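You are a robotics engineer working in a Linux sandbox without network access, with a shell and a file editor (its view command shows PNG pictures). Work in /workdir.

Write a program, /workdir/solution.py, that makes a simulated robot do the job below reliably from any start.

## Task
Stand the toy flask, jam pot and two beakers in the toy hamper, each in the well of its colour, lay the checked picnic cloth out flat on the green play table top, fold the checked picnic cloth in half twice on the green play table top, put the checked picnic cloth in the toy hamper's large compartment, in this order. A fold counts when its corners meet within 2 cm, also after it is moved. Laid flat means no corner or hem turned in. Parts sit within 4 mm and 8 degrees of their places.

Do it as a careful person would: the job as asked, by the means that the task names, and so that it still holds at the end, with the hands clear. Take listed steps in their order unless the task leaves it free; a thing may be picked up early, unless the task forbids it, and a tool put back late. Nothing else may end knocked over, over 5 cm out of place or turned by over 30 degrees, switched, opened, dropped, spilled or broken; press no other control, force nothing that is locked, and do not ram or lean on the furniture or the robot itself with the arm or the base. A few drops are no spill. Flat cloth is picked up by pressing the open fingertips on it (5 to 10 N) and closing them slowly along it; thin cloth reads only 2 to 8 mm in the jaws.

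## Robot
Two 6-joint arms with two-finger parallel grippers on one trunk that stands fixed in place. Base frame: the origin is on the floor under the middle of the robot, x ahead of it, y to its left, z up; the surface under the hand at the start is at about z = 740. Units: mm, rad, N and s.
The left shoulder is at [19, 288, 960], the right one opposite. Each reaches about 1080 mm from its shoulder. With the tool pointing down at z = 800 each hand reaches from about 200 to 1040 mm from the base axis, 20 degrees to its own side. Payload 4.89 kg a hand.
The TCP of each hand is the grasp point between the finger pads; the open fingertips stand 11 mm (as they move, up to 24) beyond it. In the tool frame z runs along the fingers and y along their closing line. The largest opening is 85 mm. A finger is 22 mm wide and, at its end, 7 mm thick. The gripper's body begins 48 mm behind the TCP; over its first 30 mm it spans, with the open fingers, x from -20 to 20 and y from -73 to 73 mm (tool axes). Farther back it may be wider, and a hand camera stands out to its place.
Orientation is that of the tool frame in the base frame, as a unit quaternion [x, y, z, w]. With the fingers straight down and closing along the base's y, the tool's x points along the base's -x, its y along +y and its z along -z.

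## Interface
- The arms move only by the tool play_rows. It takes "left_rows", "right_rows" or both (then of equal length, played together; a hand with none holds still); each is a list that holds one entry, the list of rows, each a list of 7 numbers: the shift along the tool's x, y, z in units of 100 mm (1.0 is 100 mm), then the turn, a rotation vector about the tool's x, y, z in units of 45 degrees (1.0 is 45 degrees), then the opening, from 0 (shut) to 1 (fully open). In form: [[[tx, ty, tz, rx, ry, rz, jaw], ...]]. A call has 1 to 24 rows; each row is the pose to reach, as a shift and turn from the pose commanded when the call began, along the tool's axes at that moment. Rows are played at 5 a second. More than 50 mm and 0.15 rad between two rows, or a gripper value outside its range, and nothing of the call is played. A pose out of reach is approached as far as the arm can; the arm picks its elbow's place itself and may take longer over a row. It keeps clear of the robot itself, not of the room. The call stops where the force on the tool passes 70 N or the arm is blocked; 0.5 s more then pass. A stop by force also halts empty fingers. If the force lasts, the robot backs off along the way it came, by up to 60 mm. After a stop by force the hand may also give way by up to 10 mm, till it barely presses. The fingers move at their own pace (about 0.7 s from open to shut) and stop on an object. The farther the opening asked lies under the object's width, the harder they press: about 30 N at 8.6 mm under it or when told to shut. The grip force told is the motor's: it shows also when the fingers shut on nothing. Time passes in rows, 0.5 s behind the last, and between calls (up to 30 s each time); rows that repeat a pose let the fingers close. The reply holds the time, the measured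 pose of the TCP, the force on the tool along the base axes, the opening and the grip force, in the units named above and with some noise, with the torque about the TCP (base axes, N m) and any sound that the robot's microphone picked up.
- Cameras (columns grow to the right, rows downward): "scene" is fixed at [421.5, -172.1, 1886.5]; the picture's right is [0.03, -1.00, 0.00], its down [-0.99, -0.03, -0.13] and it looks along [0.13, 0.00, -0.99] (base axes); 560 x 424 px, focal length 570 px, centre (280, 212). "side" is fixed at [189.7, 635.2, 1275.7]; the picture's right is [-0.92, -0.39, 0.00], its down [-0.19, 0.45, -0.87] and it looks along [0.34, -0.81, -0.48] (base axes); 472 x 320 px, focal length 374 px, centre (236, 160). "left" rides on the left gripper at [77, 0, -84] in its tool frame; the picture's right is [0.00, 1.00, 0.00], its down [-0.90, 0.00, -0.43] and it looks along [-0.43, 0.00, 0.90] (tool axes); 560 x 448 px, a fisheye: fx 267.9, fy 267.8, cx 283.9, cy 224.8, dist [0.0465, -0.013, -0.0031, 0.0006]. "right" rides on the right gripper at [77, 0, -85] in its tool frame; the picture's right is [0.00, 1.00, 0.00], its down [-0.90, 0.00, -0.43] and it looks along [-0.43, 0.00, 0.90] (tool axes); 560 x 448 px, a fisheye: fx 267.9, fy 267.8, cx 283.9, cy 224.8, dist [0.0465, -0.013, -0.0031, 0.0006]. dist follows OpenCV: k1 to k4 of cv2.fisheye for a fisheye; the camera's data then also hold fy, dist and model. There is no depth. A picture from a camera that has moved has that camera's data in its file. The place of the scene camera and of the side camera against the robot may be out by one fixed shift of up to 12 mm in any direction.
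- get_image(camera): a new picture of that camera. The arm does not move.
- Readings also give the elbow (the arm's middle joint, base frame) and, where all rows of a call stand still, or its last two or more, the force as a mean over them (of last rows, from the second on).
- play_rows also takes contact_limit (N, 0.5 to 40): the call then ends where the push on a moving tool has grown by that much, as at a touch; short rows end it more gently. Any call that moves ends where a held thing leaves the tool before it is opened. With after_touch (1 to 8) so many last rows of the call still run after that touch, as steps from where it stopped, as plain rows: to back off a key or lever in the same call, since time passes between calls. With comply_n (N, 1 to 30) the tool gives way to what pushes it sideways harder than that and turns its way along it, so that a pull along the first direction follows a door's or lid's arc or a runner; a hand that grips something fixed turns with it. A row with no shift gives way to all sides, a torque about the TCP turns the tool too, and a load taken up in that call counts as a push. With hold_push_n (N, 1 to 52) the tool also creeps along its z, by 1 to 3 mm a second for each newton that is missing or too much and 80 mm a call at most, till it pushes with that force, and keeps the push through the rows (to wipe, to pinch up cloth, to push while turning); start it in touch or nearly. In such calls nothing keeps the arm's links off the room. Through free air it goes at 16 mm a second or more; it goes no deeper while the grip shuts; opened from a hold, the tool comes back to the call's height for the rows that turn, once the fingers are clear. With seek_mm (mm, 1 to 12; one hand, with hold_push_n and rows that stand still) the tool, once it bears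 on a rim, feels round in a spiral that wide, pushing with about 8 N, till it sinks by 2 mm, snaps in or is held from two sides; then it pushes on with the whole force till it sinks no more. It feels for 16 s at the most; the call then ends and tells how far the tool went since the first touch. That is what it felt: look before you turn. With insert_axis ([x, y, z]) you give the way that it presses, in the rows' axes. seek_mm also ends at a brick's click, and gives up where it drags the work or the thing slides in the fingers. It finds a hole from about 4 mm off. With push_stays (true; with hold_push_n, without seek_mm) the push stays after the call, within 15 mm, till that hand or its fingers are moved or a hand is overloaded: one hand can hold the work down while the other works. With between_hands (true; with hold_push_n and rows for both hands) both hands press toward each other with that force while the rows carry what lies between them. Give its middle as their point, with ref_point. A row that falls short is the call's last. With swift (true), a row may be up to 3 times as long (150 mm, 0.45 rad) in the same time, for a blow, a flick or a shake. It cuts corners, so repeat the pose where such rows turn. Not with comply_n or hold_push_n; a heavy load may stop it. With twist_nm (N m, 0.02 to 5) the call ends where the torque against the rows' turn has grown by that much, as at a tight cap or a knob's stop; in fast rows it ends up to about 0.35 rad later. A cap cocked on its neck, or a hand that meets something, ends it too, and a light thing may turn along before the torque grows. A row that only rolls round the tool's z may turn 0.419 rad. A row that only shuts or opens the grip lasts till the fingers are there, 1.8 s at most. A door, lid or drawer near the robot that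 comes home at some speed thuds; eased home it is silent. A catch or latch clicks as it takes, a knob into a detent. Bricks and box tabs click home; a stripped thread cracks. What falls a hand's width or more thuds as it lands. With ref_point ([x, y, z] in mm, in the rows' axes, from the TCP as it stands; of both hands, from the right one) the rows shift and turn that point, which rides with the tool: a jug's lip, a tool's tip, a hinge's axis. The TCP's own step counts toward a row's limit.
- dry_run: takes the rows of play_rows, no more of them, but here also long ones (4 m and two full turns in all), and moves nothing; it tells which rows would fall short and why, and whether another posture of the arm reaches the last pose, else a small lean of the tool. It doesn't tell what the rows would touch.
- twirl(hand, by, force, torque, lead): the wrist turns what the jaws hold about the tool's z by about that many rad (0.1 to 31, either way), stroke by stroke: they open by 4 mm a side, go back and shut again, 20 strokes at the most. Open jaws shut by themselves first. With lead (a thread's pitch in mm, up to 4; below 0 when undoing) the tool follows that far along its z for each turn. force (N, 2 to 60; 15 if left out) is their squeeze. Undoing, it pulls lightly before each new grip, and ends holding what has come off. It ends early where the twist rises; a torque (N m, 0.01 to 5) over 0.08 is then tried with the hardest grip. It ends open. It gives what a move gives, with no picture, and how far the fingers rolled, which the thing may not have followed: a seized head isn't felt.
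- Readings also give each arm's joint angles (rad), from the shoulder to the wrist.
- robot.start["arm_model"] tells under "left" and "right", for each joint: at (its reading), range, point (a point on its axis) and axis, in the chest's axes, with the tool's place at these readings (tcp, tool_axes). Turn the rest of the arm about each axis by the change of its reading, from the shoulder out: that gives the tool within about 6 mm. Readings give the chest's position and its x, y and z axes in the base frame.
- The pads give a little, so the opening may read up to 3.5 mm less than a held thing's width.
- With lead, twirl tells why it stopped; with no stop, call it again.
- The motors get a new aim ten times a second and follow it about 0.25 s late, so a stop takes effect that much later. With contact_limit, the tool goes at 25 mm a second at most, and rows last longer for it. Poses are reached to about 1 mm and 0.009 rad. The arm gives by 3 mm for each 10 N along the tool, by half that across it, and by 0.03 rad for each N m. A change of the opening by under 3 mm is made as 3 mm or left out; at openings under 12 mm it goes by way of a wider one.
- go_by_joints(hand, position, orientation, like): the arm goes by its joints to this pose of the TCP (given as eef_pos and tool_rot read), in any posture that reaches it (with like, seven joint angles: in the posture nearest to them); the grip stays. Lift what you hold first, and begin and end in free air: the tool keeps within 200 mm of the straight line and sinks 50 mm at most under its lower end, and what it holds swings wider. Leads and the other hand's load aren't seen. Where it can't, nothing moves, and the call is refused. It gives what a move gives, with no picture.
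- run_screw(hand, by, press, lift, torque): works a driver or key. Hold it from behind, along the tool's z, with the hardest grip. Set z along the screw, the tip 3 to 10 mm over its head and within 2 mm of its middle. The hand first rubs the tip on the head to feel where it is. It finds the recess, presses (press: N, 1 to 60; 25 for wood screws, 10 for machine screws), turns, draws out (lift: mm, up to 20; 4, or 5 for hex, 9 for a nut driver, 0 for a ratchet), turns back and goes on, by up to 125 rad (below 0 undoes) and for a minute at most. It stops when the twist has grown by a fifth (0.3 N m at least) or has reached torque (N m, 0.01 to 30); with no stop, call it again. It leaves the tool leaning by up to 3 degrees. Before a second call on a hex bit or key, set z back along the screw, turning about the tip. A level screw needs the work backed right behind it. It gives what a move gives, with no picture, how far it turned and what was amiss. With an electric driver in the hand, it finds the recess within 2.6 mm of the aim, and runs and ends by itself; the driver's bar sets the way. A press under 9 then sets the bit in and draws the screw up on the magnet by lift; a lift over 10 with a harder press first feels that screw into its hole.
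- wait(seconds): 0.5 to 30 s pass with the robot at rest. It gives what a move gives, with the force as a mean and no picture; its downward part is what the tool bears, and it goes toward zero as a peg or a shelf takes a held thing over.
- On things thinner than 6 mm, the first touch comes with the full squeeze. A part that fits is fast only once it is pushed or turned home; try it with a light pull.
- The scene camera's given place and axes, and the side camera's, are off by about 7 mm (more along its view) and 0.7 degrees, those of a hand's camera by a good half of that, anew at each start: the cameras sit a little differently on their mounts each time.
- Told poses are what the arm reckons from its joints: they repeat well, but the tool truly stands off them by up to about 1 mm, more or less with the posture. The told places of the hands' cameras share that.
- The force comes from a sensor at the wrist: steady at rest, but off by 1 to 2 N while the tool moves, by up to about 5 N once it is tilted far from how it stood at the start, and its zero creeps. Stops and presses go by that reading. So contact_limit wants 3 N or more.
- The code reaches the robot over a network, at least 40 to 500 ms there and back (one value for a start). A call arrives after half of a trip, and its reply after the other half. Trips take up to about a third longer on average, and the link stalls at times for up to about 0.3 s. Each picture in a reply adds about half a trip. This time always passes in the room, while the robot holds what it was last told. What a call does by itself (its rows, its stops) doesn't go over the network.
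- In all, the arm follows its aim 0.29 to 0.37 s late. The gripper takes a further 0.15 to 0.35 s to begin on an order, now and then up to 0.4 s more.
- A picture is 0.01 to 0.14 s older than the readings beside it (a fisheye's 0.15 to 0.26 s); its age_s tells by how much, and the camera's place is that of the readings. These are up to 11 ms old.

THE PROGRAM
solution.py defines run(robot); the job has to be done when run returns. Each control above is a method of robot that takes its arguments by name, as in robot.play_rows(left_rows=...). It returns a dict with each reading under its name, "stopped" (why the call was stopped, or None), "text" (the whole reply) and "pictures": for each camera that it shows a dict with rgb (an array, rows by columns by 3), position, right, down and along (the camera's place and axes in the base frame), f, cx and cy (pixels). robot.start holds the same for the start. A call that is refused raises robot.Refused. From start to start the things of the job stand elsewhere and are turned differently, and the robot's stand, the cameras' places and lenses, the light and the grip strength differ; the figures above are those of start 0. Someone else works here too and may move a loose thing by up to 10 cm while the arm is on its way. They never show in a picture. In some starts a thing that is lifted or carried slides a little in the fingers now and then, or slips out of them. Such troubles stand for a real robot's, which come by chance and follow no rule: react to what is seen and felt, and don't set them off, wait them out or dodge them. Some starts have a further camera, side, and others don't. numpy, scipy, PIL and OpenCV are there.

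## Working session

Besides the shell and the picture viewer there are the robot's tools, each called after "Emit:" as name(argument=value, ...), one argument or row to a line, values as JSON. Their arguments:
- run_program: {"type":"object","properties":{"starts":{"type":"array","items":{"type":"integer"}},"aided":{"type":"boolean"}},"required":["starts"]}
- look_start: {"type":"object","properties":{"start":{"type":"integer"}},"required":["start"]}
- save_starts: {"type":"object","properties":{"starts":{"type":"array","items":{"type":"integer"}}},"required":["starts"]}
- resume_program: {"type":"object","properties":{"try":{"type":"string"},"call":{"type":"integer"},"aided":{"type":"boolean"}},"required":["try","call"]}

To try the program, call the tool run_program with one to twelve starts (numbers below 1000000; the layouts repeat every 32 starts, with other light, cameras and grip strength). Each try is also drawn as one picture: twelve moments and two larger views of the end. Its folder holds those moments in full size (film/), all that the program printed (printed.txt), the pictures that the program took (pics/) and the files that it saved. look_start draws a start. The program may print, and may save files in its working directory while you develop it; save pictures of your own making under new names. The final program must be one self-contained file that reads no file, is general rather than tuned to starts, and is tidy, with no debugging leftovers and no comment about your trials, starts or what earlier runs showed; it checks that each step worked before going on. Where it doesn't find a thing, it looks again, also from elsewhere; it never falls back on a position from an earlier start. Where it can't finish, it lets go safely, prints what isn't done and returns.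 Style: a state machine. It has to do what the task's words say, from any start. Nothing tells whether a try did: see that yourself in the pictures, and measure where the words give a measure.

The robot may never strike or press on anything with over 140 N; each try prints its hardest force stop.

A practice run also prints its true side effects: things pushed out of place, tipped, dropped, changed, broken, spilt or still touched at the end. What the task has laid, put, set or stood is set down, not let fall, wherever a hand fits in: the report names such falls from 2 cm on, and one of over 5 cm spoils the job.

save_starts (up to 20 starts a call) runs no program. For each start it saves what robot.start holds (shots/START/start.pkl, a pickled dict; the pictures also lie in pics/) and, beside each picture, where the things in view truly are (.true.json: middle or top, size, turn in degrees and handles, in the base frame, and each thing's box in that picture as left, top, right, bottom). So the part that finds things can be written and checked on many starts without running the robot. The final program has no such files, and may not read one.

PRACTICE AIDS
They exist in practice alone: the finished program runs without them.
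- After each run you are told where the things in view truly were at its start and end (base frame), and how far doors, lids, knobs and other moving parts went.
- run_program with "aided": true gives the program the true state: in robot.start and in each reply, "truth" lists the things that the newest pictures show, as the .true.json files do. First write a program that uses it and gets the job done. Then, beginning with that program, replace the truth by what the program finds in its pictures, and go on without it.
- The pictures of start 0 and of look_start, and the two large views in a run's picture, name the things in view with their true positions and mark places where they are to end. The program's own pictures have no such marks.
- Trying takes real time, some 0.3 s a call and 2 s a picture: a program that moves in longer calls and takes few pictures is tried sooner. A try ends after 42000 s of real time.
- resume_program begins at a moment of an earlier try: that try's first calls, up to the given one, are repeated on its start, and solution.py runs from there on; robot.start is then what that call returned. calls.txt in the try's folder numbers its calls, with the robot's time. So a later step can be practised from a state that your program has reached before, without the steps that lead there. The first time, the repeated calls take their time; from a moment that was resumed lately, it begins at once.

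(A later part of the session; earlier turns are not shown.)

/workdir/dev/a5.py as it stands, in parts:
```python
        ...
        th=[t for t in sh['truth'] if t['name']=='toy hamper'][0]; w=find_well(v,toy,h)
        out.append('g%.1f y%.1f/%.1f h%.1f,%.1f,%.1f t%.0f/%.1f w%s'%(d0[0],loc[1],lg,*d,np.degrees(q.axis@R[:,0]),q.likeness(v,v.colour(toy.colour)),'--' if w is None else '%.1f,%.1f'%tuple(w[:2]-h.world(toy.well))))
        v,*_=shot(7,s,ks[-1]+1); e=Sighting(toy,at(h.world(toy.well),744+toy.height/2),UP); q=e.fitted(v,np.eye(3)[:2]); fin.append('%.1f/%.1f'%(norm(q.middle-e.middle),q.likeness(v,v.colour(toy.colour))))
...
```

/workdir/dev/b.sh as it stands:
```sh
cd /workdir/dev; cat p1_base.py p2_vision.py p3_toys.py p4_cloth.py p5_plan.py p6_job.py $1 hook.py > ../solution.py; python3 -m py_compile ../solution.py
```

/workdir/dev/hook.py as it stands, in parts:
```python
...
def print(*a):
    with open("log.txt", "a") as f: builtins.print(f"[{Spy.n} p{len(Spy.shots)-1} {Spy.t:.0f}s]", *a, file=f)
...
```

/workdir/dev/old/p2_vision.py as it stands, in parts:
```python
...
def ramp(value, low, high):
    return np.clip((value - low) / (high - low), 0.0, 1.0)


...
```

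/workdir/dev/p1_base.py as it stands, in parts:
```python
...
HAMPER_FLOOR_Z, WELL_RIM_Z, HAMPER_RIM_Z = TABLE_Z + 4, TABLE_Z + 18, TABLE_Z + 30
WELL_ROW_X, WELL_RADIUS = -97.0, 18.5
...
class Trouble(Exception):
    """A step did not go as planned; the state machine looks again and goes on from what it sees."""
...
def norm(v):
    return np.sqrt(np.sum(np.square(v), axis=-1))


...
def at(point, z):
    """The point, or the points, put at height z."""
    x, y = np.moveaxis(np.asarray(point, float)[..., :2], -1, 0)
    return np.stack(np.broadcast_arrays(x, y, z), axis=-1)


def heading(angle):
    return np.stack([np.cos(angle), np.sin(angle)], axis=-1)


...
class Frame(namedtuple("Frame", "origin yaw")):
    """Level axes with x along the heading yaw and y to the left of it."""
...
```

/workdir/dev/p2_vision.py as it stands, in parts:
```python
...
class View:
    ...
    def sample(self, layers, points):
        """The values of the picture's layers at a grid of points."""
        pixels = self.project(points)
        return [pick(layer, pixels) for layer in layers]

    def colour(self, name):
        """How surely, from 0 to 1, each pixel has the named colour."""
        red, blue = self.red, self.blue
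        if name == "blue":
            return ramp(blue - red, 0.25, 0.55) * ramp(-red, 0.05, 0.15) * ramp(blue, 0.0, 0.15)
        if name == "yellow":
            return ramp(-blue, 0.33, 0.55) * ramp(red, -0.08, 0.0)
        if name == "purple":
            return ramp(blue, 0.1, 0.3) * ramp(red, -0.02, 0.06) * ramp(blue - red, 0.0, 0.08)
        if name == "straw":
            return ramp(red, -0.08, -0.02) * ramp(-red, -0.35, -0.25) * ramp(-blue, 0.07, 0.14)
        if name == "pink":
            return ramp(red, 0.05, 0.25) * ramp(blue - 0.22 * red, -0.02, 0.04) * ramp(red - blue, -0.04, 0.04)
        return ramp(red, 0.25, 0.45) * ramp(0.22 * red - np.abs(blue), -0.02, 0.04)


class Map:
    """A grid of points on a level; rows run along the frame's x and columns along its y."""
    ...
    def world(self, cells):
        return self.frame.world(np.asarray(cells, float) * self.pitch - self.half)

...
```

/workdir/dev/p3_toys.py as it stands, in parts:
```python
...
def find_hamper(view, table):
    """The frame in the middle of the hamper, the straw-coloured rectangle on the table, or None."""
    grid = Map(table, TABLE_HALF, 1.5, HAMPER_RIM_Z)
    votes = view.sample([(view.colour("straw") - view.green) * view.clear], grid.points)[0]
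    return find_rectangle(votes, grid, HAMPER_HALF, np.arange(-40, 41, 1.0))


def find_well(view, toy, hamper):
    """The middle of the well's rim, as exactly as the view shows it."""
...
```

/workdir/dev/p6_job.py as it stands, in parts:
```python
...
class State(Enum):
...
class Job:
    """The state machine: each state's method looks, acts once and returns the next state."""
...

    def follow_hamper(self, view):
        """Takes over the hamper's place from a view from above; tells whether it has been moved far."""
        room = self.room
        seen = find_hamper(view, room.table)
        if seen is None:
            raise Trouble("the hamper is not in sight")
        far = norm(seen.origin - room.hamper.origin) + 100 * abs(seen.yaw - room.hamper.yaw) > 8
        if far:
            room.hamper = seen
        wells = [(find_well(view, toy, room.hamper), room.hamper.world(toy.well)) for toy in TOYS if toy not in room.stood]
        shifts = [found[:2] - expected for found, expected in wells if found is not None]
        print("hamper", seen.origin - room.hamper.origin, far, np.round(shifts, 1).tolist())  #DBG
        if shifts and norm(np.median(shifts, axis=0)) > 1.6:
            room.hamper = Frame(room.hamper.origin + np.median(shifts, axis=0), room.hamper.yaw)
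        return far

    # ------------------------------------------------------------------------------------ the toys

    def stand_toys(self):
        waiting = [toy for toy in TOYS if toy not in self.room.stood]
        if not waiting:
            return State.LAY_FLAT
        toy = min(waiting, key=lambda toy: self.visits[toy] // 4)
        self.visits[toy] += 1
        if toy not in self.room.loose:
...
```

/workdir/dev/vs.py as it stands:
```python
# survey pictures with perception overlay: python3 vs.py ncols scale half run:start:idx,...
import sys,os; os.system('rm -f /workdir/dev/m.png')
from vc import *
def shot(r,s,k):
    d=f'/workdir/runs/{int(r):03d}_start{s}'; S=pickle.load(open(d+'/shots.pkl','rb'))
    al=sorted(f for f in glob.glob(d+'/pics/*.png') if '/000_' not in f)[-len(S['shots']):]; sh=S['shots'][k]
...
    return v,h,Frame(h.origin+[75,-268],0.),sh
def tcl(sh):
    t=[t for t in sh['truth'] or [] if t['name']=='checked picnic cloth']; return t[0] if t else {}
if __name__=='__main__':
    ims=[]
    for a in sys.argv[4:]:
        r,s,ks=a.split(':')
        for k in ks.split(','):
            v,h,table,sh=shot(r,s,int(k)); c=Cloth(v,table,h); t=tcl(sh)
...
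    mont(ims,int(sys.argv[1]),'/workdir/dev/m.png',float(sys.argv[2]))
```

```bash
cd /workdir && python3 dev/sim.py -v 7 2>&1 | head -24 | cut -c1-200; cat dev/p3_toys.py
```

```text
[6 p2 11s] cal 12 [-0.1 -0.   0. ] [ 0. -0.  0.] [800.  83.] -0.02 rms 0.02
[12 p5 19s] take flask lean 0.0 [0.  0.1 0. ] 1.0
[16 p7 23s] hamper [ 0.7 -0.3] False [[-0.0, -0.0], [0.0, 0.0], [-0.0, 0.0]]
[16 p7 23s] slid [ 0.5 -0.  -0.8] 0.0
[18 p7 27s] set flask [ 0.   0.  -1.3]
[20 p8 29s] in well flask 0.8 0.95
[24 p10 35s] take jam pot lean 0.0 [ 0.1 -0.1  0. ] 0.99
[28 p12 39s] hamper [ 0.7 -4.8] False [[0.1, 0.0], [-0.0, -0.1], [0.1, 0.0]]
[28 p12 39s] slid [ 0.5 -0.  -0.9] 0.0
[30 p12 42s] set jam pot [ 0.   0.  -1.3]
[32 p13 44s] in well jam pot 0.5 0.97
[36 p15 51s] take yellow beaker lean 0.6 [-0.1 -0.1  0. ] 1.0
[40 p17 56s] hamper [0. 0.] True [[-0.0, 0.0]]
[42 p18 58s] hamper [0. 0.] True [[0.6, -0.2], [0.2, -7.8]]
[44 p19 59s] hamper [0. 0.] True [[-0.4, 0.1], [-0.0, -0.0]]
[44 p19 59s] slid [ 0.3  0.  -0.7] -1.0
[46 p19 63s] set yellow beaker [-0.  -0.  -1.3]
[48 p20 65s] in well yellow beaker 2.3 -0.0
[52 p22 72s] hamper [0. 0.] True [[0.8, 0.5], [0.8, 0.4]]
[52 p22 72s] in well yellow beaker 2.4 0.29
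[52 p22 72s] in well pink beaker 3.4 0.22
[62 p27 86s] While trying to stand the toys in their wells: the yellow beaker is not in sight
[67 p29 98s] hamper [0. 0.] False [[0.8, 0.4], [0.8, 0.5]]
[67 p29 98s] in well yellow beaker 1.4 0.12

# ---------------------------------------------------------------------------------------- hamper and toys

class Toy(namedtuple("Toy", "name colour contrast well_y grip_at body cap")):
    """A round toy; its coloured body and its white cap are each given as rings of (height, radius)."""

    @property
    def well(self):
        return np.array([WELL_ROW_X, self.well_y])

    @property
    def height(self):
        return max(height for height, _ in self.body + self.cap)

    @property
    def radius(self):
        return max(radius for _, radius in self.body + self.cap)


TOYS = (Toy("flask", "blue", (-1.0, 0.0, 1.0), 72.0, 50.0, ((0, 15.5), (54, 16), (68, 14)), ((68, 14), (82, 12.3))),
        Toy("jam pot", "purple", (0.2, -1.0, 0.8), -72.0, 36.0, ((0, 16.3), (41, 17)), ((41, 17), (48, 17))),
        Toy("yellow beaker", "yellow", (0.5, 0.5, -1.0), 24.0, 38.0, ((0, 14.5), (50, 17.3)), ()),
        Toy("pink beaker", "pink", (0.7, -1.0, 0.3), -24.0, 38.0, ((0, 14.5), (50, 17.3)), ()))


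def find_hamper(view, table):
    """The frame in the middle of the hamper, the straw-coloured rectangle on the table, or None."""
    grid = Map(table, TABLE_HALF, 1.5, HAMPER_RIM_Z)
    votes = view.sample([(view.colour("straw") - view.green) * view.clear], grid.points)[0]
    return find_rectangle(votes, grid, HAMPER_HALF, np.arange(-40, 41, 1.0))


def find_well(view, toy, hamper):
    """The middle of the well's rim, as exactly as the view shows it."""
    layer = cv2.GaussianBlur(view.rgb @ (np.float32(toy.contrast) + np.float32(0.17)), (0, 0), 0.8)
    spokes, radii = heading(np.linspace(0, 2 * np.pi, 48, endpoint=False)), np.arange(13.0, 24.1, 0.25)
    centre = hamper.world(toy.well)
    for _ in range(3):
        profiles, clear = view.sample([layer, view.clear], at(centre + radii[:, None, None] * spokes, WELL_RIM_Z))
        crest = radii[cv2.blur(profiles, (1, 9)).argmax(axis=0)]
        points = (centre + crest[:, None] * spokes)[clear.min(axis=0) > 0.5]
        if len(points) < 36:
            return None
        circle = least_squares(lambda c: norm(points - c[:2]) - c[2], [*centre, WELL_RADIUS], loss="cauchy", f_scale=0.6)
        centre = circle.x[:2]
    return at(centre, WELL_RIM_Z) if np.median(np.abs(circle.fun)) < 0.8 else None


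def calibrate(views, hamper):
    """The mounting error of a hand's camera and the hamper's frame that make all views of the wells agree."""
    sights = [(view, toy, find_well(view, toy, seen)) for view, seen in views for toy in TOYS]
    sights = [(view, toy, view.project(centre)) for view, toy, centre in sights if centre is not None]
    if len(sights) < 9:
        raise Trouble("the wells are not seen clearly")

    def misfit(numbers):
        frame = Frame(numbers[6:8], numbers[8])
        for view, _ in views:
            view.remount(numbers[:6])
        pixels = [view.project(at(frame.world(toy.well), WELL_RIM_Z)) - pixel for view, toy, pixel in sights]
        return np.concatenate([np.ravel(pixels) / 0.4, numbers[:3] / 5.0, numbers[3:6] / 0.008])

    found = least_squares(misfit, [*np.zeros(6), *hamper.origin, hamper.yaw], loss="soft_l1",
                          x_scale=[1, 1, 1, 0.003, 0.003, 0.003, 1, 1, 0.003])
    misfit(found.x)
    print("cal", len(sights), found.x[:3], np.degrees(found.x[3:6]), found.x[6:8], np.degrees(found.x[8]).round(2), "rms", (found.fun[:-6].std() * .4).round(2))  #DBG
    return found.x[:6], Frame(found.x[6:8], found.x[8])


class Sighting(namedtuple("Sighting", "toy middle axis")):
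    """A toy at a place, with its axis pointing from its foot to its top."""

    def level(self, height):
        """The point of the axis that far above the foot."""
        return self.middle + (height - self.toy.height / 2) * self.axis

    @property
    def upright(self):
        return self.axis[2] > 0.9

    def hulls(self, view):
        """The points around the body, and around the cap, as the view would show them."""
        across = unit(np.cross(self.axis, [1.0, 0.0, 0.0] if self.upright else UP))
        circle = heading(np.linspace(0, 2 * np.pi, 36, endpoint=False)) @ [across, np.cross(self.axis, across)]
        parts = [np.vstack([self.level(height) + radius * circle for height, radius in rings])
                 for rings in (self.toy.body, self.toy.cap) if rings]
        return [part[cv2.convexHull(view.project(part).astype(np.float32), returnPoints=False)[:, 0]] for part in parts]

    def labels(self, view):
        """A picture with 1 on the body and 2 on the cap."""
        labels = np.zeros(view.clear.shape, np.uint8)
        parts = list(enumerate(self.hulls(view), 1))
        cap_in_front = (view.position - self.level(self.toy.body[-1][0])) @ self.axis > 0
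        for label, hull in parts if cap_in_front else parts[::-1]:
            cv2.fillConvexPoly(labels, np.round(view.project(hull) * 16).astype(np.int32), label, shift=4)
        return labels

    def likeness(self, view, colour):
        """1 where the colour fills the body and no more, and the cap is white."""
        labels = self.labels(view) * (view.clear > 0)
        body, cap = labels == 1, labels == 2
        rim = (cv2.dilate(labels, np.ones((11, 11))) > 0) & (cv2.dilate(labels, np.ones((3, 3))) == 0)
        found = colour[body].sum() + view.white[cap].sum() - colour[rim].sum()
        return float(found / max(np.count_nonzero(labels), 150))

    def edges(self, view, reach):
        """Points of the outline with their normals in the picture, and the pixels of the nearest true edges."""
        labels, points, normals = self.labels(view), [], []
        for label, hull in enumerate(self.hulls(view), 1):
            outline = spaced(hull, 2.0, view.project(hull))
            pixels = view.project(outline)
            outward = -left_of(unit(np.roll(pixels, -1, axis=0) - np.roll(pixels, 1, axis=0)))
            inside, outside = (pick(labels, pixels + way * outward, cv2.INTER_NEAREST) for way in (-1.5, 1.5))
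            shown = (inside == label) & (outside < label) & (pick(view.clear, pixels) > 0.5)
            points.append(outline[shown])
            normals.append(outward[shown])
        points, normals = np.vstack(points), np.vstack(normals)
        steps = np.arange(-reach, reach + 0.1, 0.25)
        lines = view.project(points)[:, None] + steps[:, None] * normals[:, None]
        change = pick(view.rgb, lines + normals[:, None]) - pick(view.rgb, lines - normals[:, None])
        strength = norm(change - 0.5 * change.mean(axis=-1, keepdims=True)) * (1 - 0.5 * (steps / reach) ** 2)
        sharp = strength.max(axis=1) > 6
        return points[sharp], normals[sharp], lines[np.arange(len(lines)), strength.argmax(axis=1)][sharp]

    def fitted(self, view, shifts, turns=()):
        """The sighting, shifted along and turned about the given directions till it lies on the view's edges."""
        shifts, turns, sighting = np.reshape(shifts, (-1, 3)), np.reshape(turns, (-1, 3)) / 30.0, self
        for reach in (7.0, 5.0, 3.0, 2.0):
            points, normals, pixels = sighting.edges(view, reach)

            def misfit(numbers):
                shift, rot = numbers[:len(shifts)] @ shifts, turn(numbers[len(shifts):] @ turns)
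                moved = view.project(sighting.middle + shift + (points - sighting.middle) @ rot.T)
                return np.concatenate([np.sum((moved - pixels) * normals, axis=-1), 0.3 * numbers])

            found = least_squares(misfit, np.zeros(len(shifts) + len(turns)), loss="cauchy", f_scale=reach / 3).x
            sighting = Sighting(self.toy, sighting.middle + found[:len(shifts)] @ shifts,
                                turn(found[len(shifts):] @ turns) @ sighting.axis)
        return sighting


def floor_under(point, hamper):
    return HAMPER_FLOOR_Z if hamper.beyond(HAMPER_HALF, point) < 0 else TABLE_Z


def colour_outside_well(view, toy, hamper):
    ring = hamper.world(toy.well + (WELL_RADIUS + 5) * heading(np.arange(0, 6.3, 0.3)))
    well = view.project(np.vstack([at(ring, HAMPER_FLOOR_Z), at(ring, WELL_RIM_Z)]))
    return cv2.fillConvexPoly(view.colour(toy.colour), cv2.convexHull(well.astype(np.int32)), 0)


def find_toy(view, toy, table, hamper):
    """The toy as it stands or lies outside its well, or None."""
    colour = colour_outside_well(view, toy, hamper) * view.clear
    solid = cv2.morphologyEx((colour > 0.5).astype(np.uint8), cv2.MORPH_OPEN, np.ones((3, 3)))
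    _, _, sizes, centres = cv2.connectedComponentsWithStats(cv2.morphologyEx(solid, cv2.MORPH_CLOSE, np.ones((7, 7))))
    on_table = table.beyond(TABLE_HALF, view.on_level(centres, WELL_RIM_Z)) < 5
    blobs = [blob for blob in np.argsort(-sizes[:, -1]) if blob and on_table[blob] and sizes[blob, -1] > 60]
    guesses = []
    for blob in blobs[:2]:
        floor = floor_under(view.on_level(centres[blob], WELL_RIM_Z), hamper)
        for axis in (UP, *at(heading(np.radians(np.arange(0, 360, 20))), 0)):
            z = floor + (toy.height / 2 if axis[2] else toy.radius - 0.5)
            guess = Sighting(toy, view.on_level(centres[blob], z), axis)
            for _ in range(2):
                body = np.argwhere((guess.labels(view) == 1) & (view.clear > 0))
                drawn = body.mean(axis=0)[::-1] if len(body) else centres[blob]
                guess = guess._replace(middle=guess.middle + view.on_level(centres[blob], z) - view.on_level(drawn, z))
            guesses.append(guess)

    def merit(sighting):
        return sighting.likeness(view, colour) + 0.05 * sighting.upright

    likely = sorted(guesses, key=lambda guess: -merit(guess) - guess.upright)[:len(blobs[:2]) + 4]
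    best = max((guess.fitted(view, LEVEL_AXES, () if guess.upright else UP) for guess in likely), key=merit, default=None)
    return best if best and merit(best) > 0.5 else None
```

```bash
cd /workdir && cat dev/ld.py; cat dev/a6.py; ls runs/007_start3 runs/007_start3/pics | head -30; head -c 600 runs/007_start3/log.txt
```

```text
# loaders for saved runs
from vs import *
np.set_printoptions(precision=1,suppress=True,linewidth=200,legacy="1.25")
def toolpose(s,v,cam='right'):
    st=pickle.load(open(f'/workdir/shots/{s}/start.pkl','rb')); p=st['pictures'][cam]
    ax=lambda p:np.column_stack([p[n] for n in('right','down','along')])
    R0=Rotation.from_quat(st[cam+'_tool_rot']).as_matrix(); M=R0.T@ax(p); m=R0.T@(np.array(p['position'])-st[cam+'_eef_pos'])
    R=ax(v.picture)@M.T; return v.picture['position']-R@m,R
TN=('toy flask','toy beaker','toy jam pot')
from ld import *
import re
for s in (0,1,2,3,5,8,9,10,13,16,18,22):
    ks=[int(re.search(r' p(\d+) ',l)[1]) for l in open(f'/workdir/runs/007_start{s}/log.txt') if ' set ' in l]; out=[]
    for k in (0,1,2,3,ks[-1],ks[-1]+1,ks[-1]+2):
        v,h,table,sh=shot(7,s,k); th=[t for t in sh['truth'] if t['name']=='toy hamper']; f=find_hamper(v,table)
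        out.append(f and th and '%.0f,%.0f y%.0f'%(*(f.origin-th[0]['centre'][:2]),np.degrees(f.yaw)-th[0]['yaw']-90))
    print(s,*out,sep=' | ')
import os
for s in sorted(map(int,os.listdir('/workdir/shots'))):
    st=pickle.load(open(f'/workdir/shots/{s}/start.pkl','rb')); T={t['name']:t for c in('left','right','scene') for t in json.load(open(f'/workdir/shots/{s}/pics/000_{c}.true.json'))['things']}
    V={c:View(p) for c,p in st['pictures'].items() if c!='side'}; tb=find_table(V.values()); tt=np.array(T['green play table top']['top'][:2]); th=tt-[75,-268]
    hs=[find_hamper(V[c],tb) for c in('left','scene','right')]
    print(s,'%d,%d y%.0f'%(*(tb.origin-tt),np.degrees(tb.yaw)),[h and int(norm(h.origin-th)) for h in hs],end='; ')
print()
for s in (0,1,2,3,5,8,9,10,13,16,18,22):
    R=[shot(7,s,k) for k in (0,1,2,3)]; ks=[int(re.search(r' p(\d+) ',l)[1]) for l in open(f'/workdir/runs/007_start{s}/log.txt') if ' S0 ' in l]
    tb=find_table([r[0] for r in R]); t2=find_table([R[2][0],shot(7,s,ks[0])[0]]); print(s,tb.origin-R[0][2].origin,round(np.degrees(tb.yaw)),t2.origin-R[0][2].origin,round(np.degrees(t2.yaw)),end='; ')
runs/007_start3:
calls.txt
film
film.png
log.txt
pics
printed.txt
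shots.pkl
solution.py

runs/007_start3/pics:
000_left.json
000_left.png
000_right.json
000_right.png
000_scene.json
000_scene.png
000_side.json
000_side.png
002_right.json
002_right.png
005_right.json
005_right.png
007_right.json
007_right.png
009_right.json
009_right.png
012_right.json
012_right.png
014_right.json
[6 p2 11s] cal 12 [-3.2 -1.6  9.7] [ 0.   0.4 -0.3] [650.3  33.8] 0.1 rms 0.14
[16 p6 25s] flask lean 0.0 31.5 20.4 set True [0.5 0.3 0.6] [-0.4 -0.1  0.3]
[25 p9 39s] jam pot lean 0.0 33.6 20.7 set True [ 0.  -0.4 13.1] [-0.3  0.  -0.5]
[26 p9 57s]   ! ['the right tool went since the first touch: [-4.0, 4.9, -1.6]']
[26 p9 57s]  seek [-4.1  4.4 -1. ] [-5.  -4.8  7.9]
[35 p12 71s] yellow beaker lean 0.0 34.5 20.5 set True [ 0.3 -0.1 15.6] [-0.1 -0.2  0.1]
[36 p12 86s]   ! ['the right tool went since the first touch: [0.8, -3.2, -7.1]', 'stopped in row 4 (right hand): it sank and bears again, o
```

```bash
cd /workdir/dev && cat vs.py vc.py | head -50; cat > a8.py <<'E'
from ld import *
import re
for s in (0,1,2,3,5,8,9,10,13,16,18,22):
    out=[]
    for k in (0,2):
        v,h,table,sh=shot(7,s,k)
        r=[]
        for toy in TOYS:
            c=find_well(v,toy,h)
            if c is None: r.append(None); continue
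            ring=at(c[:2]+WELL_RADIUS*heading(np.linspace(0,6.28,48)),WELL_RIM_Z)
            sc=[float(v.sample([v.colour(t.colour)],ring)[0].mean()) for t in TOYS]; i=TOYS.index(toy)
            r.append('%.1f/%.1f'%(sc[i],max(sc[:i]+sc[i+1:])))
        g=Map(h,(50,80),5,744); b=v.sample([v.blue,v.red],g.points)
        out.append(' '.join(map(str,r))+' b%.2f..%.2f'%tuple(np.percentile(b[0],[2,98])))
    print(s,*out,sep=' | ')
E
python3 a8.py
```

```text
# survey pictures with perception overlay: python3 vs.py ncols scale half run:start:idx,...
import sys,os; os.system('rm -f /workdir/dev/m.png')
from vc import *
def shot(r,s,k):
    d=f'/workdir/runs/{int(r):03d}_start{s}'; S=pickle.load(open(d+'/shots.pkl','rb'))
    al=sorted(f for f in glob.glob(d+'/pics/*.png') if '/000_' not in f)[-len(S['shots']):]; sh=S['shots'][k]
    v=View(loadpic(al[k]),S['keep'].get('cal',np.array((-2.1,-3.7,-2.1,-.0052,-.0035,.0035))) if sh['cam']=='right' else np.zeros(6)); h=Frame(*S['keep'].get('hamper',(np.array([599.,89]),0.)))
    return v,h,Frame(h.origin+[75,-268],0.),sh
def tcl(sh):
    t=[t for t in sh['truth'] or [] if t['name']=='checked picnic cloth']; return t[0] if t else {}
if __name__=='__main__':
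    ims=[]
    for a in sys.argv[4:]:
        r,s,ks=a.split(':')
        for k in ks.split(','):
            v,h,table,sh=shot(r,s,int(k)); c=Cloth(v,table,h); t=tcl(sh)
            ims.append(draw(v,table,c,int(sys.argv[3]),t.get('own_corners'),f"{s}:p{k} {t.get('lies_open','')} a{c.share:.2f}"))
    mont(ims,int(sys.argv[1]),'/workdir/dev/m.png',float(sys.argv[2]))
# view cloth perception: python3 vc.py ncols scale files...
import sys,glob,pickle,time,json
src=''.join(open('/workdir/dev/'+f).read() for f in ('p1_base.py','p2_vision.py','p3_toys.py','p4_cloth.py')); exec(src)
from geo import loadpic; from mont import mont
def draw(view,table,c,half=230,tc=None,tag=''):
    g=Map(Frame(c.centre,0.),(half,half),1.,742)
    im=np.clip(view.sample([view.rgb],g.points)[0],0,255).astype(np.uint8)[::-1,::-1].copy()
    px=lambda p:tuple(int(round(v)) for v in (2*half-g.cells(p))[::-1])
    for p in c.outline[::3]: cv2.circle(im,px(p),0,(0,0,255),-1)
    for k in c.corners:
        for s,h in zip(k.sides,k.hems): cv2.line(im,px(k.point),px(k.point+30*s),(255,255,0) if h>.5 else (0,0,0),2)
        cv2.putText(im,'%d/%.1f'%(np.degrees(k.angle),k.sureness),px(k.point-unit(k.sides[0]+k.sides[1])*20+[0,30]),0,.45,(0,0,160),1)
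    if tc is not None:
        for i,p in enumerate(tc): cv2.circle(im,px(p),4,(255,0,255),1); cv2.putText(im,str(i),px(np.array(p[:2])+[4,-4]),0,.5,(255,0,255),2)
    cv2.putText(im,tag,(4,16),0,.55,(255,255,0),2)
    return im
if __name__=='__main__':
    ims=[]
    for f in sys.argv[3:]:
        s=int(f.split('_start')[1].split('/')[0]) if '_start' in f else int(f.split('shots/')[1].split('/')[0])
        T=json.load(open(f'/workdir/shots/{s%32}/pics/000_scene.true.json'))['things']
        table=Frame(np.array([t for t in T if 'table top' in t['name']][0]['top'][:2]),0.)
        tc=[t for t in T if t['name']=='checked picnic cloth']; tc=tc[0]['own_corners'] if tc and ('000_' in f or '001_' in f) else None
        v=View(loadpic(f)); t=time.time(); c=Cloth(v,table); print(s,int(c.area),c.whole,round(time.time()-t,2),end='; ')
        if c.area: ims.append(draw(v,table,c,170,tc,str(s)))
    mont(ims,int(sys.argv[1]),'/workdir/dev/m.png',float(sys.argv[2]))
0 | 1.0/0.0 1.0/0.0 1.0/0.0 1.0/0.0 b-0.26..-0.21 | 1.0/0.0 1.0/0.0 1.0/0.0 0.9/0.0 b-0.25..-0.21
1 | 0.9/0.0 1.0/0.0 1.0/0.0 1.0/0.0 b-0.26..-0.21 | 0.9/0.0 1.0/0.0 1.0/0.0 1.0/0.0 b-0.25..-0.20
2 | 1.0/0.0 1.0/0.0 1.0/0.0 1.0/0.0 b-0.26..-0.21 | 1.0/0.0 1.0/0.0 1.0/0.0 0.9/0.0 b-0.24..-0.19
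3 | 1.0/0.0 1.0/0.0 0.9/0.0 1.0/0.0 b-0.24..-0.13 | 1.0/0.0 1.0/0.0 0.8/0.0 0.8/0.0 b-0.24..-0.13
5 | 1.0/0.0 1.0/0.0 1.0/0.0 1.0/0.0 b-0.25..-0.21 | 1.0/0.0 1.0/0.0 1.0/0.0 1.0/0.0 b-0.25..-0.21
8 | 1.0/0.0 1.0/0.0 1.0/0.0 1.0/0.0 b-0.28..-0.20 | 1.0/0.0 1.0/0.0 1.0/0.0 1.0/0.0 b-0.24..-0.20
9 | 1.0/0.0 1.0/0.0 1.0/0.0 1.0/0.0 b-0.28..-0.22 | 0.9/0.0 1.0/0.0 1.0/0.0 1.0/0.0 b-0.26..-0.20
10 | 1.0/0.0 1.0/0.0 1.0/0.0 1.0/0.0 b-0.30..-0.19 | 1.0/0.0 1.0/0.0 1.0/0.0 0.9/0.0 b-0.28..-0.20
13 | 1.0/0.0 1.0/0.0 1.0/0.0 1.0/0.0 b-0.29..-0.23 | 1.0/0.0 1.0/0.0 1.0/0.0 0.9/0.0 b-0.27..-0.21
16 | 1.0/0.0 1.0/0.0 0.9/0.0 1.0/0.0 b-0.29..-0.22 | 0.9/0.0 1.0/0.0 0.9/0.0 0.9/0.0 b-0.28..-0.21
18 | 1.0/0.0 1.0/0.0 1.0/0.0 1.0/0.0 b-0.26..-0.21 | 1.0/0.0 1.0/0.0 1.0/0.0 0.9/0.0 b-0.25..-0.21
22 | 1.0/0.0 1.0/0.0 1.0/0.0 1.0/0.0 b-0.26..-0.21 | 0.9/0.0 1.0/0.0 1.0/0.0 0.9/0.0 b-0.26..-0.20
```

```bash
cd /workdir/dev && python3 - <<'E'
import re
def sub(f,a,b):
    s=open(f).read(); assert s.count(a)==1,(f,a,s.count(a)); open(f,'w').write(s.replace(a,b))
sub('p2_vision.py','ramp(-red, -0.35, -0.25) * ramp(-blue, 0.07, 0.14)','ramp(red, 0.35, 0.25) * ramp(-blue, 0.07, 0.14) * ramp(-blue, 0.6, 0.45)')
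sub('p3_toys.py','''    return at(centre, WELL_RIM_Z) if np.median(np.abs(circle.fun)) < 0.8 else None''','''    coloured = view.sample([view.colour(toy.colour)], at(points, WELL_RIM_Z))[0].mean() > 0.4
    return at(centre, WELL_RIM_Z) if coloured and np.median(np.abs(circle.fun)) < 0.8 else None''')
s=open('p6_job.py').read()
a=s.index('    def follow_hamper'); b=s.index('    # ------------------------------------------------------------------------------------ the toys')
s=s[:a]+'''    def follow_hamper(self, view):
        """Takes over the hamper's place from its empty wells, else from its outline; tells whether it was moved far."""
        room = self.room
        wells = [(find_well(view, toy, room.hamper), room.hamper.world(toy.well)) for toy in TOYS if toy not in room.stood]
        shifts = [found[:2] - expected for found, expected in wells if found is not None]
        print("hamper", np.round(shifts, 1).tolist())  #DBG
        if shifts:
            if norm(np.median(shifts, axis=0)) > 1.6:
                room.hamper = Frame(room.hamper.origin + np.median(shifts, axis=0), room.hamper.yaw)
            return False
        seen = find_hamper(view, room.table)
        if seen is None:
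            raise Trouble("the hamper is not in sight")
        print("hamper outline", seen.origin - room.hamper.origin, np.degrees(seen.yaw - room.hamper.yaw).round(1))  #DBG
        moved = norm(seen.origin - room.hamper.origin) + 100 * abs(seen.yaw - room.hamper.yaw) > 8
        if moved:
            room.hamper = seen
        return moved

'''+s[b:]
open('p6_job.py','w').write(s)
E
cat > ed.py <<'E'
def sub(f,a,b):
    f='/workdir/dev/'+f; s=open(f).read(); assert s.count(a)==1,(f,a,s.count(a)); open(f,'w').write(s.replace(a,b))
def cut(f,a,b,new):
    f='/workdir/dev/'+f; s=open(f).read(); assert s.count(a)==1,(f,a,s.count(a)); i=s.index(a); j=s.index(b,i+1) if b else len(s); open(f,'w').write(s[:i]+new+s[j:])
E
cd .. && sh dev/b.sh && (python3 dev/sim.py 7 > /tmp/o1.txt 2>&1 & python3 dev/sim.py -l 0 5 > /tmp/o2.txt 2>&1; wait); cat /tmp/o1.txt /tmp/o2.txt | cut -c1-420
```

```text
7 [800  83] kite as flat half quarter packed 307s cpu28 [ 0. 17.] costs 1.0@120 1.8@-179 1.9@91 0.4@-179 1.2@-179 0.0@179 []
0 [600  83] kite as flat half quarter packed 333s cpu47 [ 0. 16.] costs 0.4@150 0.8@-180 0.8@90 0.3@-180 0.8@-180 0.0@180 []
5 [750 -17] kite as flat half quarter packed 336s cpu34 [ 1. 13.] costs 1.0@119 1.8@-180 1.8@75 1.0@-180 1.2@-180 0.0@180 []
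```

```bash
cd /workdir && cat > dev/lim.py <<'E'

Job.MOST_VISITS = {State.SURVEY: 5, State.STAND_TOYS: 16, State.LAY_FLAT: 8, State.FOLD_ONCE: 3, State.FOLD_TWICE: 3, State.PACK: 3}
E
sh dev/b.sh lim.py
```

```text
(no output)
```

Emit:
run_program(
  starts=[0,1,2,3,4,5,8,9,12,20,24,30],
  aided=true,
)

```text
start 0: the program ran to its end; ended at 136 s after 80 calls; force stops 0; side effects: none; picture: runs/014_start0/film.png
truly, at the start (base frame, mm): toy flask middle [512.0, -102.0, 781.0], turned -81.0 degrees; toy beaker middle [659.0, -127.0, 765.0], turned -69.0 degrees; toy beaker middle [632.0, -62.0, 765.0], turned 62.0 degrees; toy jam pot middle [704.0, -64.0, 764.0], turned 19.0 degrees; checked picnic cloth middle [604.0, -351.0, 759.0], its own corners [[525.0, -363.0, 743.0], [530.0, -272.0, 741.0], [571.0, -286.0, 742.0], [663.0, -477.0, 743.0]], 23% lying open; green play table top top [675.0, -185.0, 740.0], turned 90.0 degrees; toy hamper's large compartment top [631.0, 83.0, 744.0], turned 90.0 degrees; toy hamper middle [600.0, 83.0, 755.0], turned -90.0 degrees
truly, at the end (base frame, mm): toy flask middle [503.0, 156.0, 785.0], turned -83.0 degrees; toy beaker middle [503.0, 107.0, 769.0], turned -74.0 degrees; toy beaker middle [503.0, 59.0, 769.0], turned 63.0 degrees; toy jam pot middle [502.0, 11.0, 768.0], turned 46.0 degrees; checked picnic cloth middle [585.0, -379.0, 755.0], its own corners [[514.0, -363.0, 741.0], [470.0, -280.0, 741.0], [565.0, -317.0, 742.0], [644.0, -523.0, 741.0]], 29% lying open; green play table top top [675.0, -185.0, 740.0], turned 90.0 degrees; toy hamper's large compartment top [631.0, 83.0, 744.0], turned 90.0 degrees; toy hamper middle [600.0, 83.0, 755.0], turned -90.0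 degrees

start 1: the program ran to its end; ended at 198 s after 87 calls; force stops 0; side effects: none; picture: runs/014_start1/film.png
truly, at the start (base frame, mm): toy flask middle [726.0, -188.0, 781.0], turned -13.0 degrees; toy beaker middle [792.0, -191.0, 765.0], turned -81.0 degrees; toy beaker middle [918.0, -211.0, 765.0], turned 153.0 degrees; toy jam pot middle [839.0, -129.0, 764.0], turned 139.0 degrees; checked picnic cloth middle [797.0, -394.0, 759.0], its own corners [[714.0, -389.0, 741.0], [720.0, -306.0, 741.0], [773.0, -361.0, 777.0], [864.0, -497.0, 741.0]], 26% lying open; green play table top top [825.0, -235.0, 740.0], turned 90.0 degrees; toy hamper's large compartment top [781.0, 33.0, 744.0], turned 90.0 degrees; toy hamper middle [750.0, 33.0, 755.0], turned -90.0 degrees
truly, at the end (base frame, mm): toy flask middle [652.0, 107.0, 785.0], turned -45.0 degrees; toy beaker middle [652.0, 59.0, 769.0], turned -65.0 degrees; toy beaker middle [898.0, -179.0, 756.0], turned 118.0 degrees; toy jam pot middle [652.0, -36.0, 768.0], turned 140.0 degrees; checked picnic cloth middle [797.0, -394.0, 759.0], its own corners [[714.0, -389.0, 741.0], [720.0, -306.0, 741.0], [773.0, -361.0, 777.0], [864.0, -497.0, 741.0]], 26% lying open; green play table top top [825.0, -235.0, 740.0], turned 90.0 degrees; toy hamper's large compartment top [781.0, 35.0, 744.0], turned 90.0 degrees; small yellow t-shirt middle [676.0, 520.0, 762.0], its own corners (two of the hem, then the upper outer ends) [[626.0, 497.0, 743.0], [681.0, 526.0, 742.0], [709.0, 458.0, 741.0], [633.0, 635.0, 741.0]], the middle of its top edge [722.0, 555.0, 742.0], 22% lying open

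start 2: the program ran to its end; ended at 151 s after 83 calls; force stops 0; side effects: none; picture: runs/014_start2/film.png
truly, at the start (base frame, mm): toy flask middle [683.0, -126.0, 781.0], turned 132.0 degrees; toy beaker middle [592.0, -89.0, 765.0], turned 163.0 degrees; toy beaker middle [381.0, -66.0, 765.0], turned 7.0 degrees; toy jam pot middle [479.0, -95.0, 764.0], turned 16.0 degrees; checked picnic cloth middle [496.0, -244.0, 761.0], its own corners [[431.0, -256.0, 741.0], [406.0, -186.0, 741.0], [459.0, -204.0, 774.0], [534.0, -340.0, 741.0]], 20% lying open; green play table top top [575.0, -185.0, 740.0], turned 90.0 degrees; toy hamper's large compartment top [531.0, 83.0, 744.0], turned 90.0 degrees; toy hamper middle [500.0, 83.0, 755.0], turned -90.0 degrees
truly, at the end (base frame, mm): toy flask middle [404.0, 155.0, 785.0], turned 129.0 degrees; toy beaker middle [403.0, 106.0, 769.0], turned 164.0 degrees; toy beaker middle [404.0, 59.0, 769.0], turned 3.0 degrees; toy jam pot middle [403.0, 11.0, 768.0], turned 11.0 degrees; checked picnic cloth middle [488.0, -231.0, 756.0], its own corners [[422.0, -244.0, 741.0], [390.0, -193.0, 741.0], [471.0, -200.0, 782.0], [550.0, -322.0, 741.0]], 24% lying open; green play table top top [575.0, -185.0, 740.0], turned 90.0 degrees; toy hamper's large compartment top [532.0, 83.0, 744.0], turned 90.0 degrees; toy hamper middle [500.0, 83.0, 755.0], turned -90.0 degrees

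start 3: the program ran to its end; ended at 138 s after 80 calls; force stops 0; side effects: none; picture: runs/014_start3/film.png
truly, at the start (base frame, mm): toy flask middle [626.0, -174.0, 781.0], turned 164.0 degrees; toy beaker middle [710.0, -153.0, 765.0], turned -79.0 degrees; toy beaker middle [575.0, -113.0, 765.0], turned -176.0 degrees; toy jam pot middle [821.0, -181.0, 764.0], turned 168.0 degrees; checked picnic cloth middle [565.0, -357.0, 761.0], its own corners [[498.0, -358.0, 741.0], [512.0, -273.0, 741.0], [529.0, -314.0, 751.0], [642.0, -467.0, 759.0]], 22% lying open; green play table top top [725.0, -235.0, 740.0], turned 90.0 degrees; toy hamper's large compartment top [681.0, 33.0, 744.0], turned 90.0 degrees; toy hamper middle [650.0, 33.0, 755.0], turned -90.0 degrees
truly, at the end (base frame, mm): toy flask middle [554.0, 106.0, 785.0], turned 162.0 degrees; toy beaker middle [554.0, 57.0, 769.0], turned -81.0 degrees; toy beaker middle [553.0, 9.0, 769.0], turned -174.0 degrees; toy jam pot middle [554.0, -39.0, 768.0], turned 171.0 degrees; checked picnic cloth middle [595.0, -355.0, 756.0], its own corners [[503.0, -360.0, 741.0], [563.0, -255.0, 741.0], [587.0, -294.0, 742.0], [631.0, -489.0, 760.0]], 29% lying open; green play table top top [725.0, -235.0, 740.0], turned 90.0 degrees; toy hamper's large compartment top [682.0, 33.0, 744.0], turned 90.0 degrees; toy hamper middle [650.0, 33.0, 755.0], turned -90.0 degrees

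start 4: the program ran to its end; ended at 362 s after 141 calls; force stops 0; side effects: none; picture: runs/014_start4/film.png
truly, at the start (base frame, mm): toy flask middle [645.0, -123.0, 781.0], turned 75.0 degrees; toy beaker middle [862.0, -76.0, 765.0], turned -175.0 degrees; toy beaker middle [986.0, -96.0, 765.0], turned 81.0 degrees; toy jam pot middle [737.0, -74.0, 764.0], turned 153.0 degrees; checked picnic cloth middle [786.0, -278.0, 763.0], its own corners [[710.0, -275.0, 741.0], [727.0, -185.0, 741.0], [747.0, -226.0, 749.0], [875.0, -387.0, 748.0]], 23% lying open; green play table top top [875.0, -185.0, 740.0], turned 90.0 degrees; toy hamper's large compartment top [831.0, 83.0, 744.0], turned 90.0 degrees; toy hamper middle [800.0, 83.0, 755.0], turned -90.0 degrees
truly, at the end (base frame, mm): toy flask middle [703.0, 155.0, 785.0], turned 69.0 degrees; toy beaker middle [703.0, 106.0, 769.0], turned -170.0 degrees; toy beaker middle [703.0, 59.0, 769.0], turned 129.0 degrees; toy jam pot middle [704.0, 11.0, 768.0], turned 158.0 degrees; checked picnic cloth middle [966.0, -293.0, 760.0], its own corners [[955.0, -174.0, 757.0], [974.0, -245.0, 741.0], [966.0, -336.0, 741.0], [941.0, -373.0, 749.0]], 22% lying open; green play table top top [875.0, -185.0, 740.0], turned 90.0 degrees; toy hamper's large compartment top [831.0, 83.0, 744.0], turned 90.0 degrees; toy hamper middle [800.0, 83.0, 755.0], turned -90.0 degrees

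start 5: the program ran to its end; ended at 428 s after 159 calls; force stops 0; side effects: none; picture: runs/014_start5/film.png
truly, at the start (base frame, mm): toy flask middle [610.0, -220.0, 781.0], turned 97.0 degrees; toy beaker middle [679.0, -183.0, 765.0], turned -143.0 degrees; toy beaker middle [774.0, -210.0, 765.0], turned -156.0 degrees; toy jam pot middle [841.0, -168.0, 764.0], turned -29.0 degrees; checked picnic cloth middle [818.0, -364.0, 762.0], its own corners [[751.0, -401.0, 741.0], [728.0, -313.0, 741.0], [784.0, -341.0, 744.0], [866.0, -443.0, 741.0]], 21% lying open; green play table top top [825.0, -285.0, 740.0], turned 90.0 degrees; toy hamper's large compartment top [782.0, -17.0, 744.0], turned 90.0 degrees; toy hamper middle [750.0, -17.0, 755.0], turned -90.0 degrees
truly, at the end (base frame, mm): toy flask middle [654.0, 54.0, 785.0], turned 99.0 degrees; toy beaker middle [653.0, 6.0, 769.0], turned -142.0 degrees; toy beaker middle [654.0, -41.0, 769.0], turned -151.0 degrees; toy jam pot middle [654.0, -88.0, 768.0], turned -32.0 degrees; checked picnic cloth middle [916.0, -497.0, 760.0], its own corners [[956.0, -532.0, 741.0], [870.0, -430.0, 740.0], [925.0, -495.0, 741.0], [932.0, -537.0, 741.0]], 25% lying open; green play table top top [825.0, -285.0, 740.0], turned 90.0 degrees; toy hamper's large compartment top [782.0, -17.0, 744.0], turned 90.0 degrees; toy hamper middle [750.0, -17.0, 755.0], turned -90.0 degrees

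start 8: the program ran to its end; ended at 156 s after 93 calls; force stops 0; side effects: none; picture: runs/014_start8/film.png
truly, at the start (base frame, mm): toy flask middle [542.0, -133.0, 781.0], turned 133.0 degrees; toy beaker middle [696.0, -130.0, 765.0], turned -95.0 degrees; toy beaker middle [792.0, -92.0, 765.0], turned -42.0 degrees; toy jam pot middle [466.0, -136.0, 764.0], turned -172.0 degrees; checked picnic cloth middle [669.0, -260.0, 764.0], its own corners [[584.0, -264.0, 741.0], [601.0, -171.0, 741.0], [624.0, -217.0, 782.0], [763.0, -369.0, 743.0]], 22% lying open; green play table top top [675.0, -185.0, 740.0], turned 90.0 degrees; toy hamper's large compartment top [631.0, 83.0, 744.0], turned 90.0 degrees; toy hamper middle [600.0, 83.0, 755.0], turned -90.0 degrees
truly, at the end (base frame, mm): toy flask middle [506.0, 155.0, 785.0], turned 136.0 degrees; toy beaker middle [506.0, 106.0, 769.0], turned -98.0 degrees; toy beaker middle [506.0, 58.0, 769.0], turned -44.0 degrees; toy jam pot middle [508.0, 10.0, 768.0], turned -174.0 degrees; checked picnic cloth middle [666.0, -263.0, 759.0], its own corners [[585.0, -263.0, 741.0], [597.0, -171.0, 741.0], [619.0, -214.0, 755.0], [789.0, -357.0, 742.0]], 22% lying open; green play table top top [675.0, -185.0, 740.0], turned 90.0 degrees; toy hamper's large compartment top [635.0, 84.0, 744.0], turned 91.0 degrees; toy hamper middle [603.0, 83.0, 755.0], turned -89.0 degrees

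start 9: the program ran to its end; ended at 118 s after 63 calls; force stops 0; side effects: none; picture: runs/014_start9/film.png
truly, at the start (base frame, mm): toy flask middle [670.0, -88.0, 781.0], turned -102.0 degrees; toy beaker middle [586.0, -127.0, 765.0], turned -43.0 degrees; toy beaker middle [732.0, -94.0, 765.0], turned -129.0 degrees; toy jam pot middle [867.0, -138.0, 764.0], turned 53.0 degrees; checked picnic cloth middle [725.0, -345.0, 762.0], its own corners [[641.0, -361.0, 741.0], [627.0, -273.0, 741.0], [698.0, -295.0, 741.0], [808.0, -406.0, 741.0]], 25% lying open; green play table top top [775.0, -185.0, 740.0], turned 90.0 degrees; toy hamper's large compartment top [731.0, 83.0, 744.0], turned 90.0 degrees; toy hamper middle [700.0, 83.0, 755.0], turned -90.0 degrees
truly, at the end (base frame, mm): toy flask middle [602.0, 156.0, 785.0], turned -144.0 degrees; toy beaker middle [603.0, 106.0, 769.0], turned -39.0 degrees; toy beaker middle [603.0, 58.0, 769.0], turned -135.0 degrees; toy jam pot middle [602.0, 10.0, 768.0], turned 55.0 degrees; checked picnic cloth middle [733.0, -358.0, 754.0], its own corners [[636.0, -366.0, 741.0], [594.0, -279.0, 741.0], [739.0, -262.0, 742.0], [838.0, -458.0, 742.0]], 35% lying open; green play table top top [775.0, -185.0, 740.0], turned 90.0 degrees; toy hamper's large compartment top [731.0, 83.0, 744.0], turned 90.0 degrees; toy hamper middle [700.0, 83.0, 755.0], turned -90.0 degrees

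start 12: the program ran to its end; ended at 180 s after 94 calls; force stops 0; side effects: none; picture: runs/014_start12/film.png
truly, at the start (base frame, mm): toy flask middle [558.0, -242.0, 781.0], turned 27.0 degrees; toy beaker middle [898.0, -214.0, 765.0], turned 152.0 degrees; toy beaker middle [836.0, -203.0, 765.0], turned -69.0 degrees; toy jam pot middle [698.0, -206.0, 764.0], turned -159.0 degrees; checked picnic cloth middle [706.0, -433.0, 760.0], its own corners [[630.0, -442.0, 741.0], [640.0, -353.0, 741.0], [670.0, -359.0, 742.0], [726.0, -537.0, 741.0]], 23% lying open; green play table top top [775.0, -285.0, 740.0], turned 90.0 degrees; toy hamper's large compartment top [732.0, -17.0, 744.0], turned 90.0 degrees; toy hamper middle [700.0, -17.0, 755.0], turned -90.0 degrees
truly, at the end (base frame, mm): toy flask middle [603.0, 57.0, 785.0], turned 28.0 degrees; toy beaker middle [603.0, 9.0, 769.0], turned 113.0 degrees; toy beaker middle [602.0, -39.0, 769.0], turned -64.0 degrees; toy jam pot middle [601.0, -87.0, 768.0], turned -158.0 degrees; checked picnic cloth middle [642.0, -275.0, 751.0], its own corners [[730.0, -237.0, 745.0], [609.0, -170.0, 759.0], [626.0, -194.0, 764.0], [569.0, -438.0, 741.0]], 46% lying open; green play table top top [775.0, -285.0, 740.0], turned 90.0 degrees; toy hamper's large compartment top [731.0, -16.0, 744.0], turned 90.0 degrees; toy hamper middle [700.0, -16.0, 755.0], turned -90.0 degrees

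start 20: the program ran to its end; ended at 141 s after 80 calls; force stops 0; side effects: none; picture: runs/014_start20/film.png
truly, at the start (base frame, mm): toy flask middle [853.0, -128.0, 781.0], turned -115.0 degrees; toy beaker middle [651.0, -120.0, 765.0], turned -17.0 degrees; toy beaker middle [762.0, -111.0, 765.0], turned -35.0 degrees; toy jam pot middle [933.0, -57.0, 764.0], turned -91.0 degrees; checked picnic cloth middle [688.0, -284.0, 764.0], its own corners [[614.0, -299.0, 741.0], [612.0, -212.0, 741.0], [645.0, -242.0, 747.0], [797.0, -363.0, 746.0]], 19% lying open; green play table top top [825.0, -185.0, 740.0], turned 90.0 degrees; toy hamper's large compartment top [781.0, 83.0, 744.0], turned 90.0 degrees; toy hamper middle [750.0, 83.0, 755.0], turned -90.0 degrees
truly, at the end (base frame, mm): toy flask middle [653.0, 155.0, 785.0], turned -115.0 degrees; toy beaker middle [653.0, 106.0, 769.0], turned -23.0 degrees; toy beaker middle [653.0, 58.0, 769.0], turned -38.0 degrees; toy jam pot middle [652.0, 11.0, 768.0], turned -35.0 degrees; checked picnic cloth middle [684.0, -298.0, 752.0], its own corners [[613.0, -294.0, 741.0], [620.0, -171.0, 741.0], [651.0, -230.0, 768.0], [797.0, -401.0, 741.0]], 31% lying open; green play table top top [825.0, -185.0, 740.0], turned 90.0 degrees; toy hamper's large compartment top [781.0, 83.0, 744.0], turned 90.0 degrees; toy hamper middle [750.0, 83.0, 755.0], turned -90.0 degrees

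start 24: the program ran to its end; ended at 134 s after 71 calls; force stops 0; side effects: none; picture: runs/014_start24/film.png
truly, at the start (base frame, mm): toy flask middle [355.0, -280.0, 781.0], turned -99.0 degrees; toy beaker middle [560.0, -306.0, 765.0], turned -76.0 degrees; toy beaker middle [471.0, -333.0, 765.0], turned -63.0 degrees; toy jam pot middle [665.0, -337.0, 764.0], turned 173.0 degrees; checked picnic cloth middle [465.0, -483.0, 762.0], its own corners [[388.0, -485.0, 741.0], [413.0, -385.0, 741.0], [447.0, -454.0, 755.0], [470.0, -566.0, 741.0]], 21% lying open; green play table top top [575.0, -385.0, 740.0], turned 90.0 degrees; toy hamper's large compartment top [532.0, -117.0, 744.0], turned 90.0 degrees; toy hamper middle [500.0, -117.0, 755.0], turned -90.0 degrees
truly, at the end (base frame, mm): toy flask middle [404.0, -45.0, 785.0], turned -102.0 degrees; toy beaker middle [403.0, -93.0, 769.0], turned -77.0 degrees; toy beaker middle [404.0, -142.0, 769.0], turned -65.0 degrees; toy jam pot middle [404.0, -189.0, 768.0], turned 176.0 degrees; checked picnic cloth middle [458.0, -505.0, 755.0], its own corners [[360.0, -478.0, 741.0], [392.0, -380.0, 741.0], [443.0, -450.0, 762.0], [455.0, -594.0, 741.0]], 28% lying open; green play table top top [575.0, -385.0, 740.0], turned 90.0 degrees; toy hamper's large compartment top [532.0, -117.0, 744.0], turned 90.0 degrees; toy hamper middle [500.0, -117.0, 755.0], turned -90.0 degrees

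start 30: the program ran to its end; ended at 188 s after 99 calls; force stops 0; side effects: none; picture: runs/014_start30/film.png
truly, at the start (base frame, mm): toy flask middle [469.0, -226.0, 781.0], turned -65.0 degrees; toy beaker middle [624.0, -231.0, 765.0], turned 148.0 degrees; toy beaker middle [553.0, -190.0, 765.0], turned 81.0 degrees; toy jam pot middle [724.0, -240.0, 764.0], turned -108.0 degrees; checked picnic cloth middle [539.0, -430.0, 761.0], its own corners [[464.0, -455.0, 741.0], [431.0, -377.0, 741.0], [480.0, -404.0, 782.0], [643.0, -490.0, 742.0]], 22% lying open; green play table top top [675.0, -285.0, 740.0], turned 90.0 degrees; toy hamper's large compartment top [632.0, -17.0, 744.0], turned 90.0 degrees; toy hamper middle [600.0, -17.0, 755.0], turned -90.0 degrees
truly, at the end (base frame, mm): toy flask middle [503.0, 55.0, 785.0], turned -69.0 degrees; toy beaker middle [503.0, 7.0, 769.0], turned 150.0 degrees; toy beaker middle [503.0, -41.0, 769.0], turned 77.0 degrees; toy jam pot middle [502.0, -89.0, 768.0], turned -114.0 degrees; checked picnic cloth middle [774.0, -466.0, 765.0], its own corners [[696.0, -595.0, 741.0], [750.0, -466.0, 741.0], [866.0, -422.0, 767.0], [776.0, -507.0, 764.0]], 22% lying open; green play table top top [675.0, -285.0, 740.0], turned 90.0 degrees; toy hamper's large compartment top [631.0, -17.0, 744.0], turned 90.0 degrees; toy hamper middle [600.0, -17.0, 755.0], turned -90.0 degrees
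```

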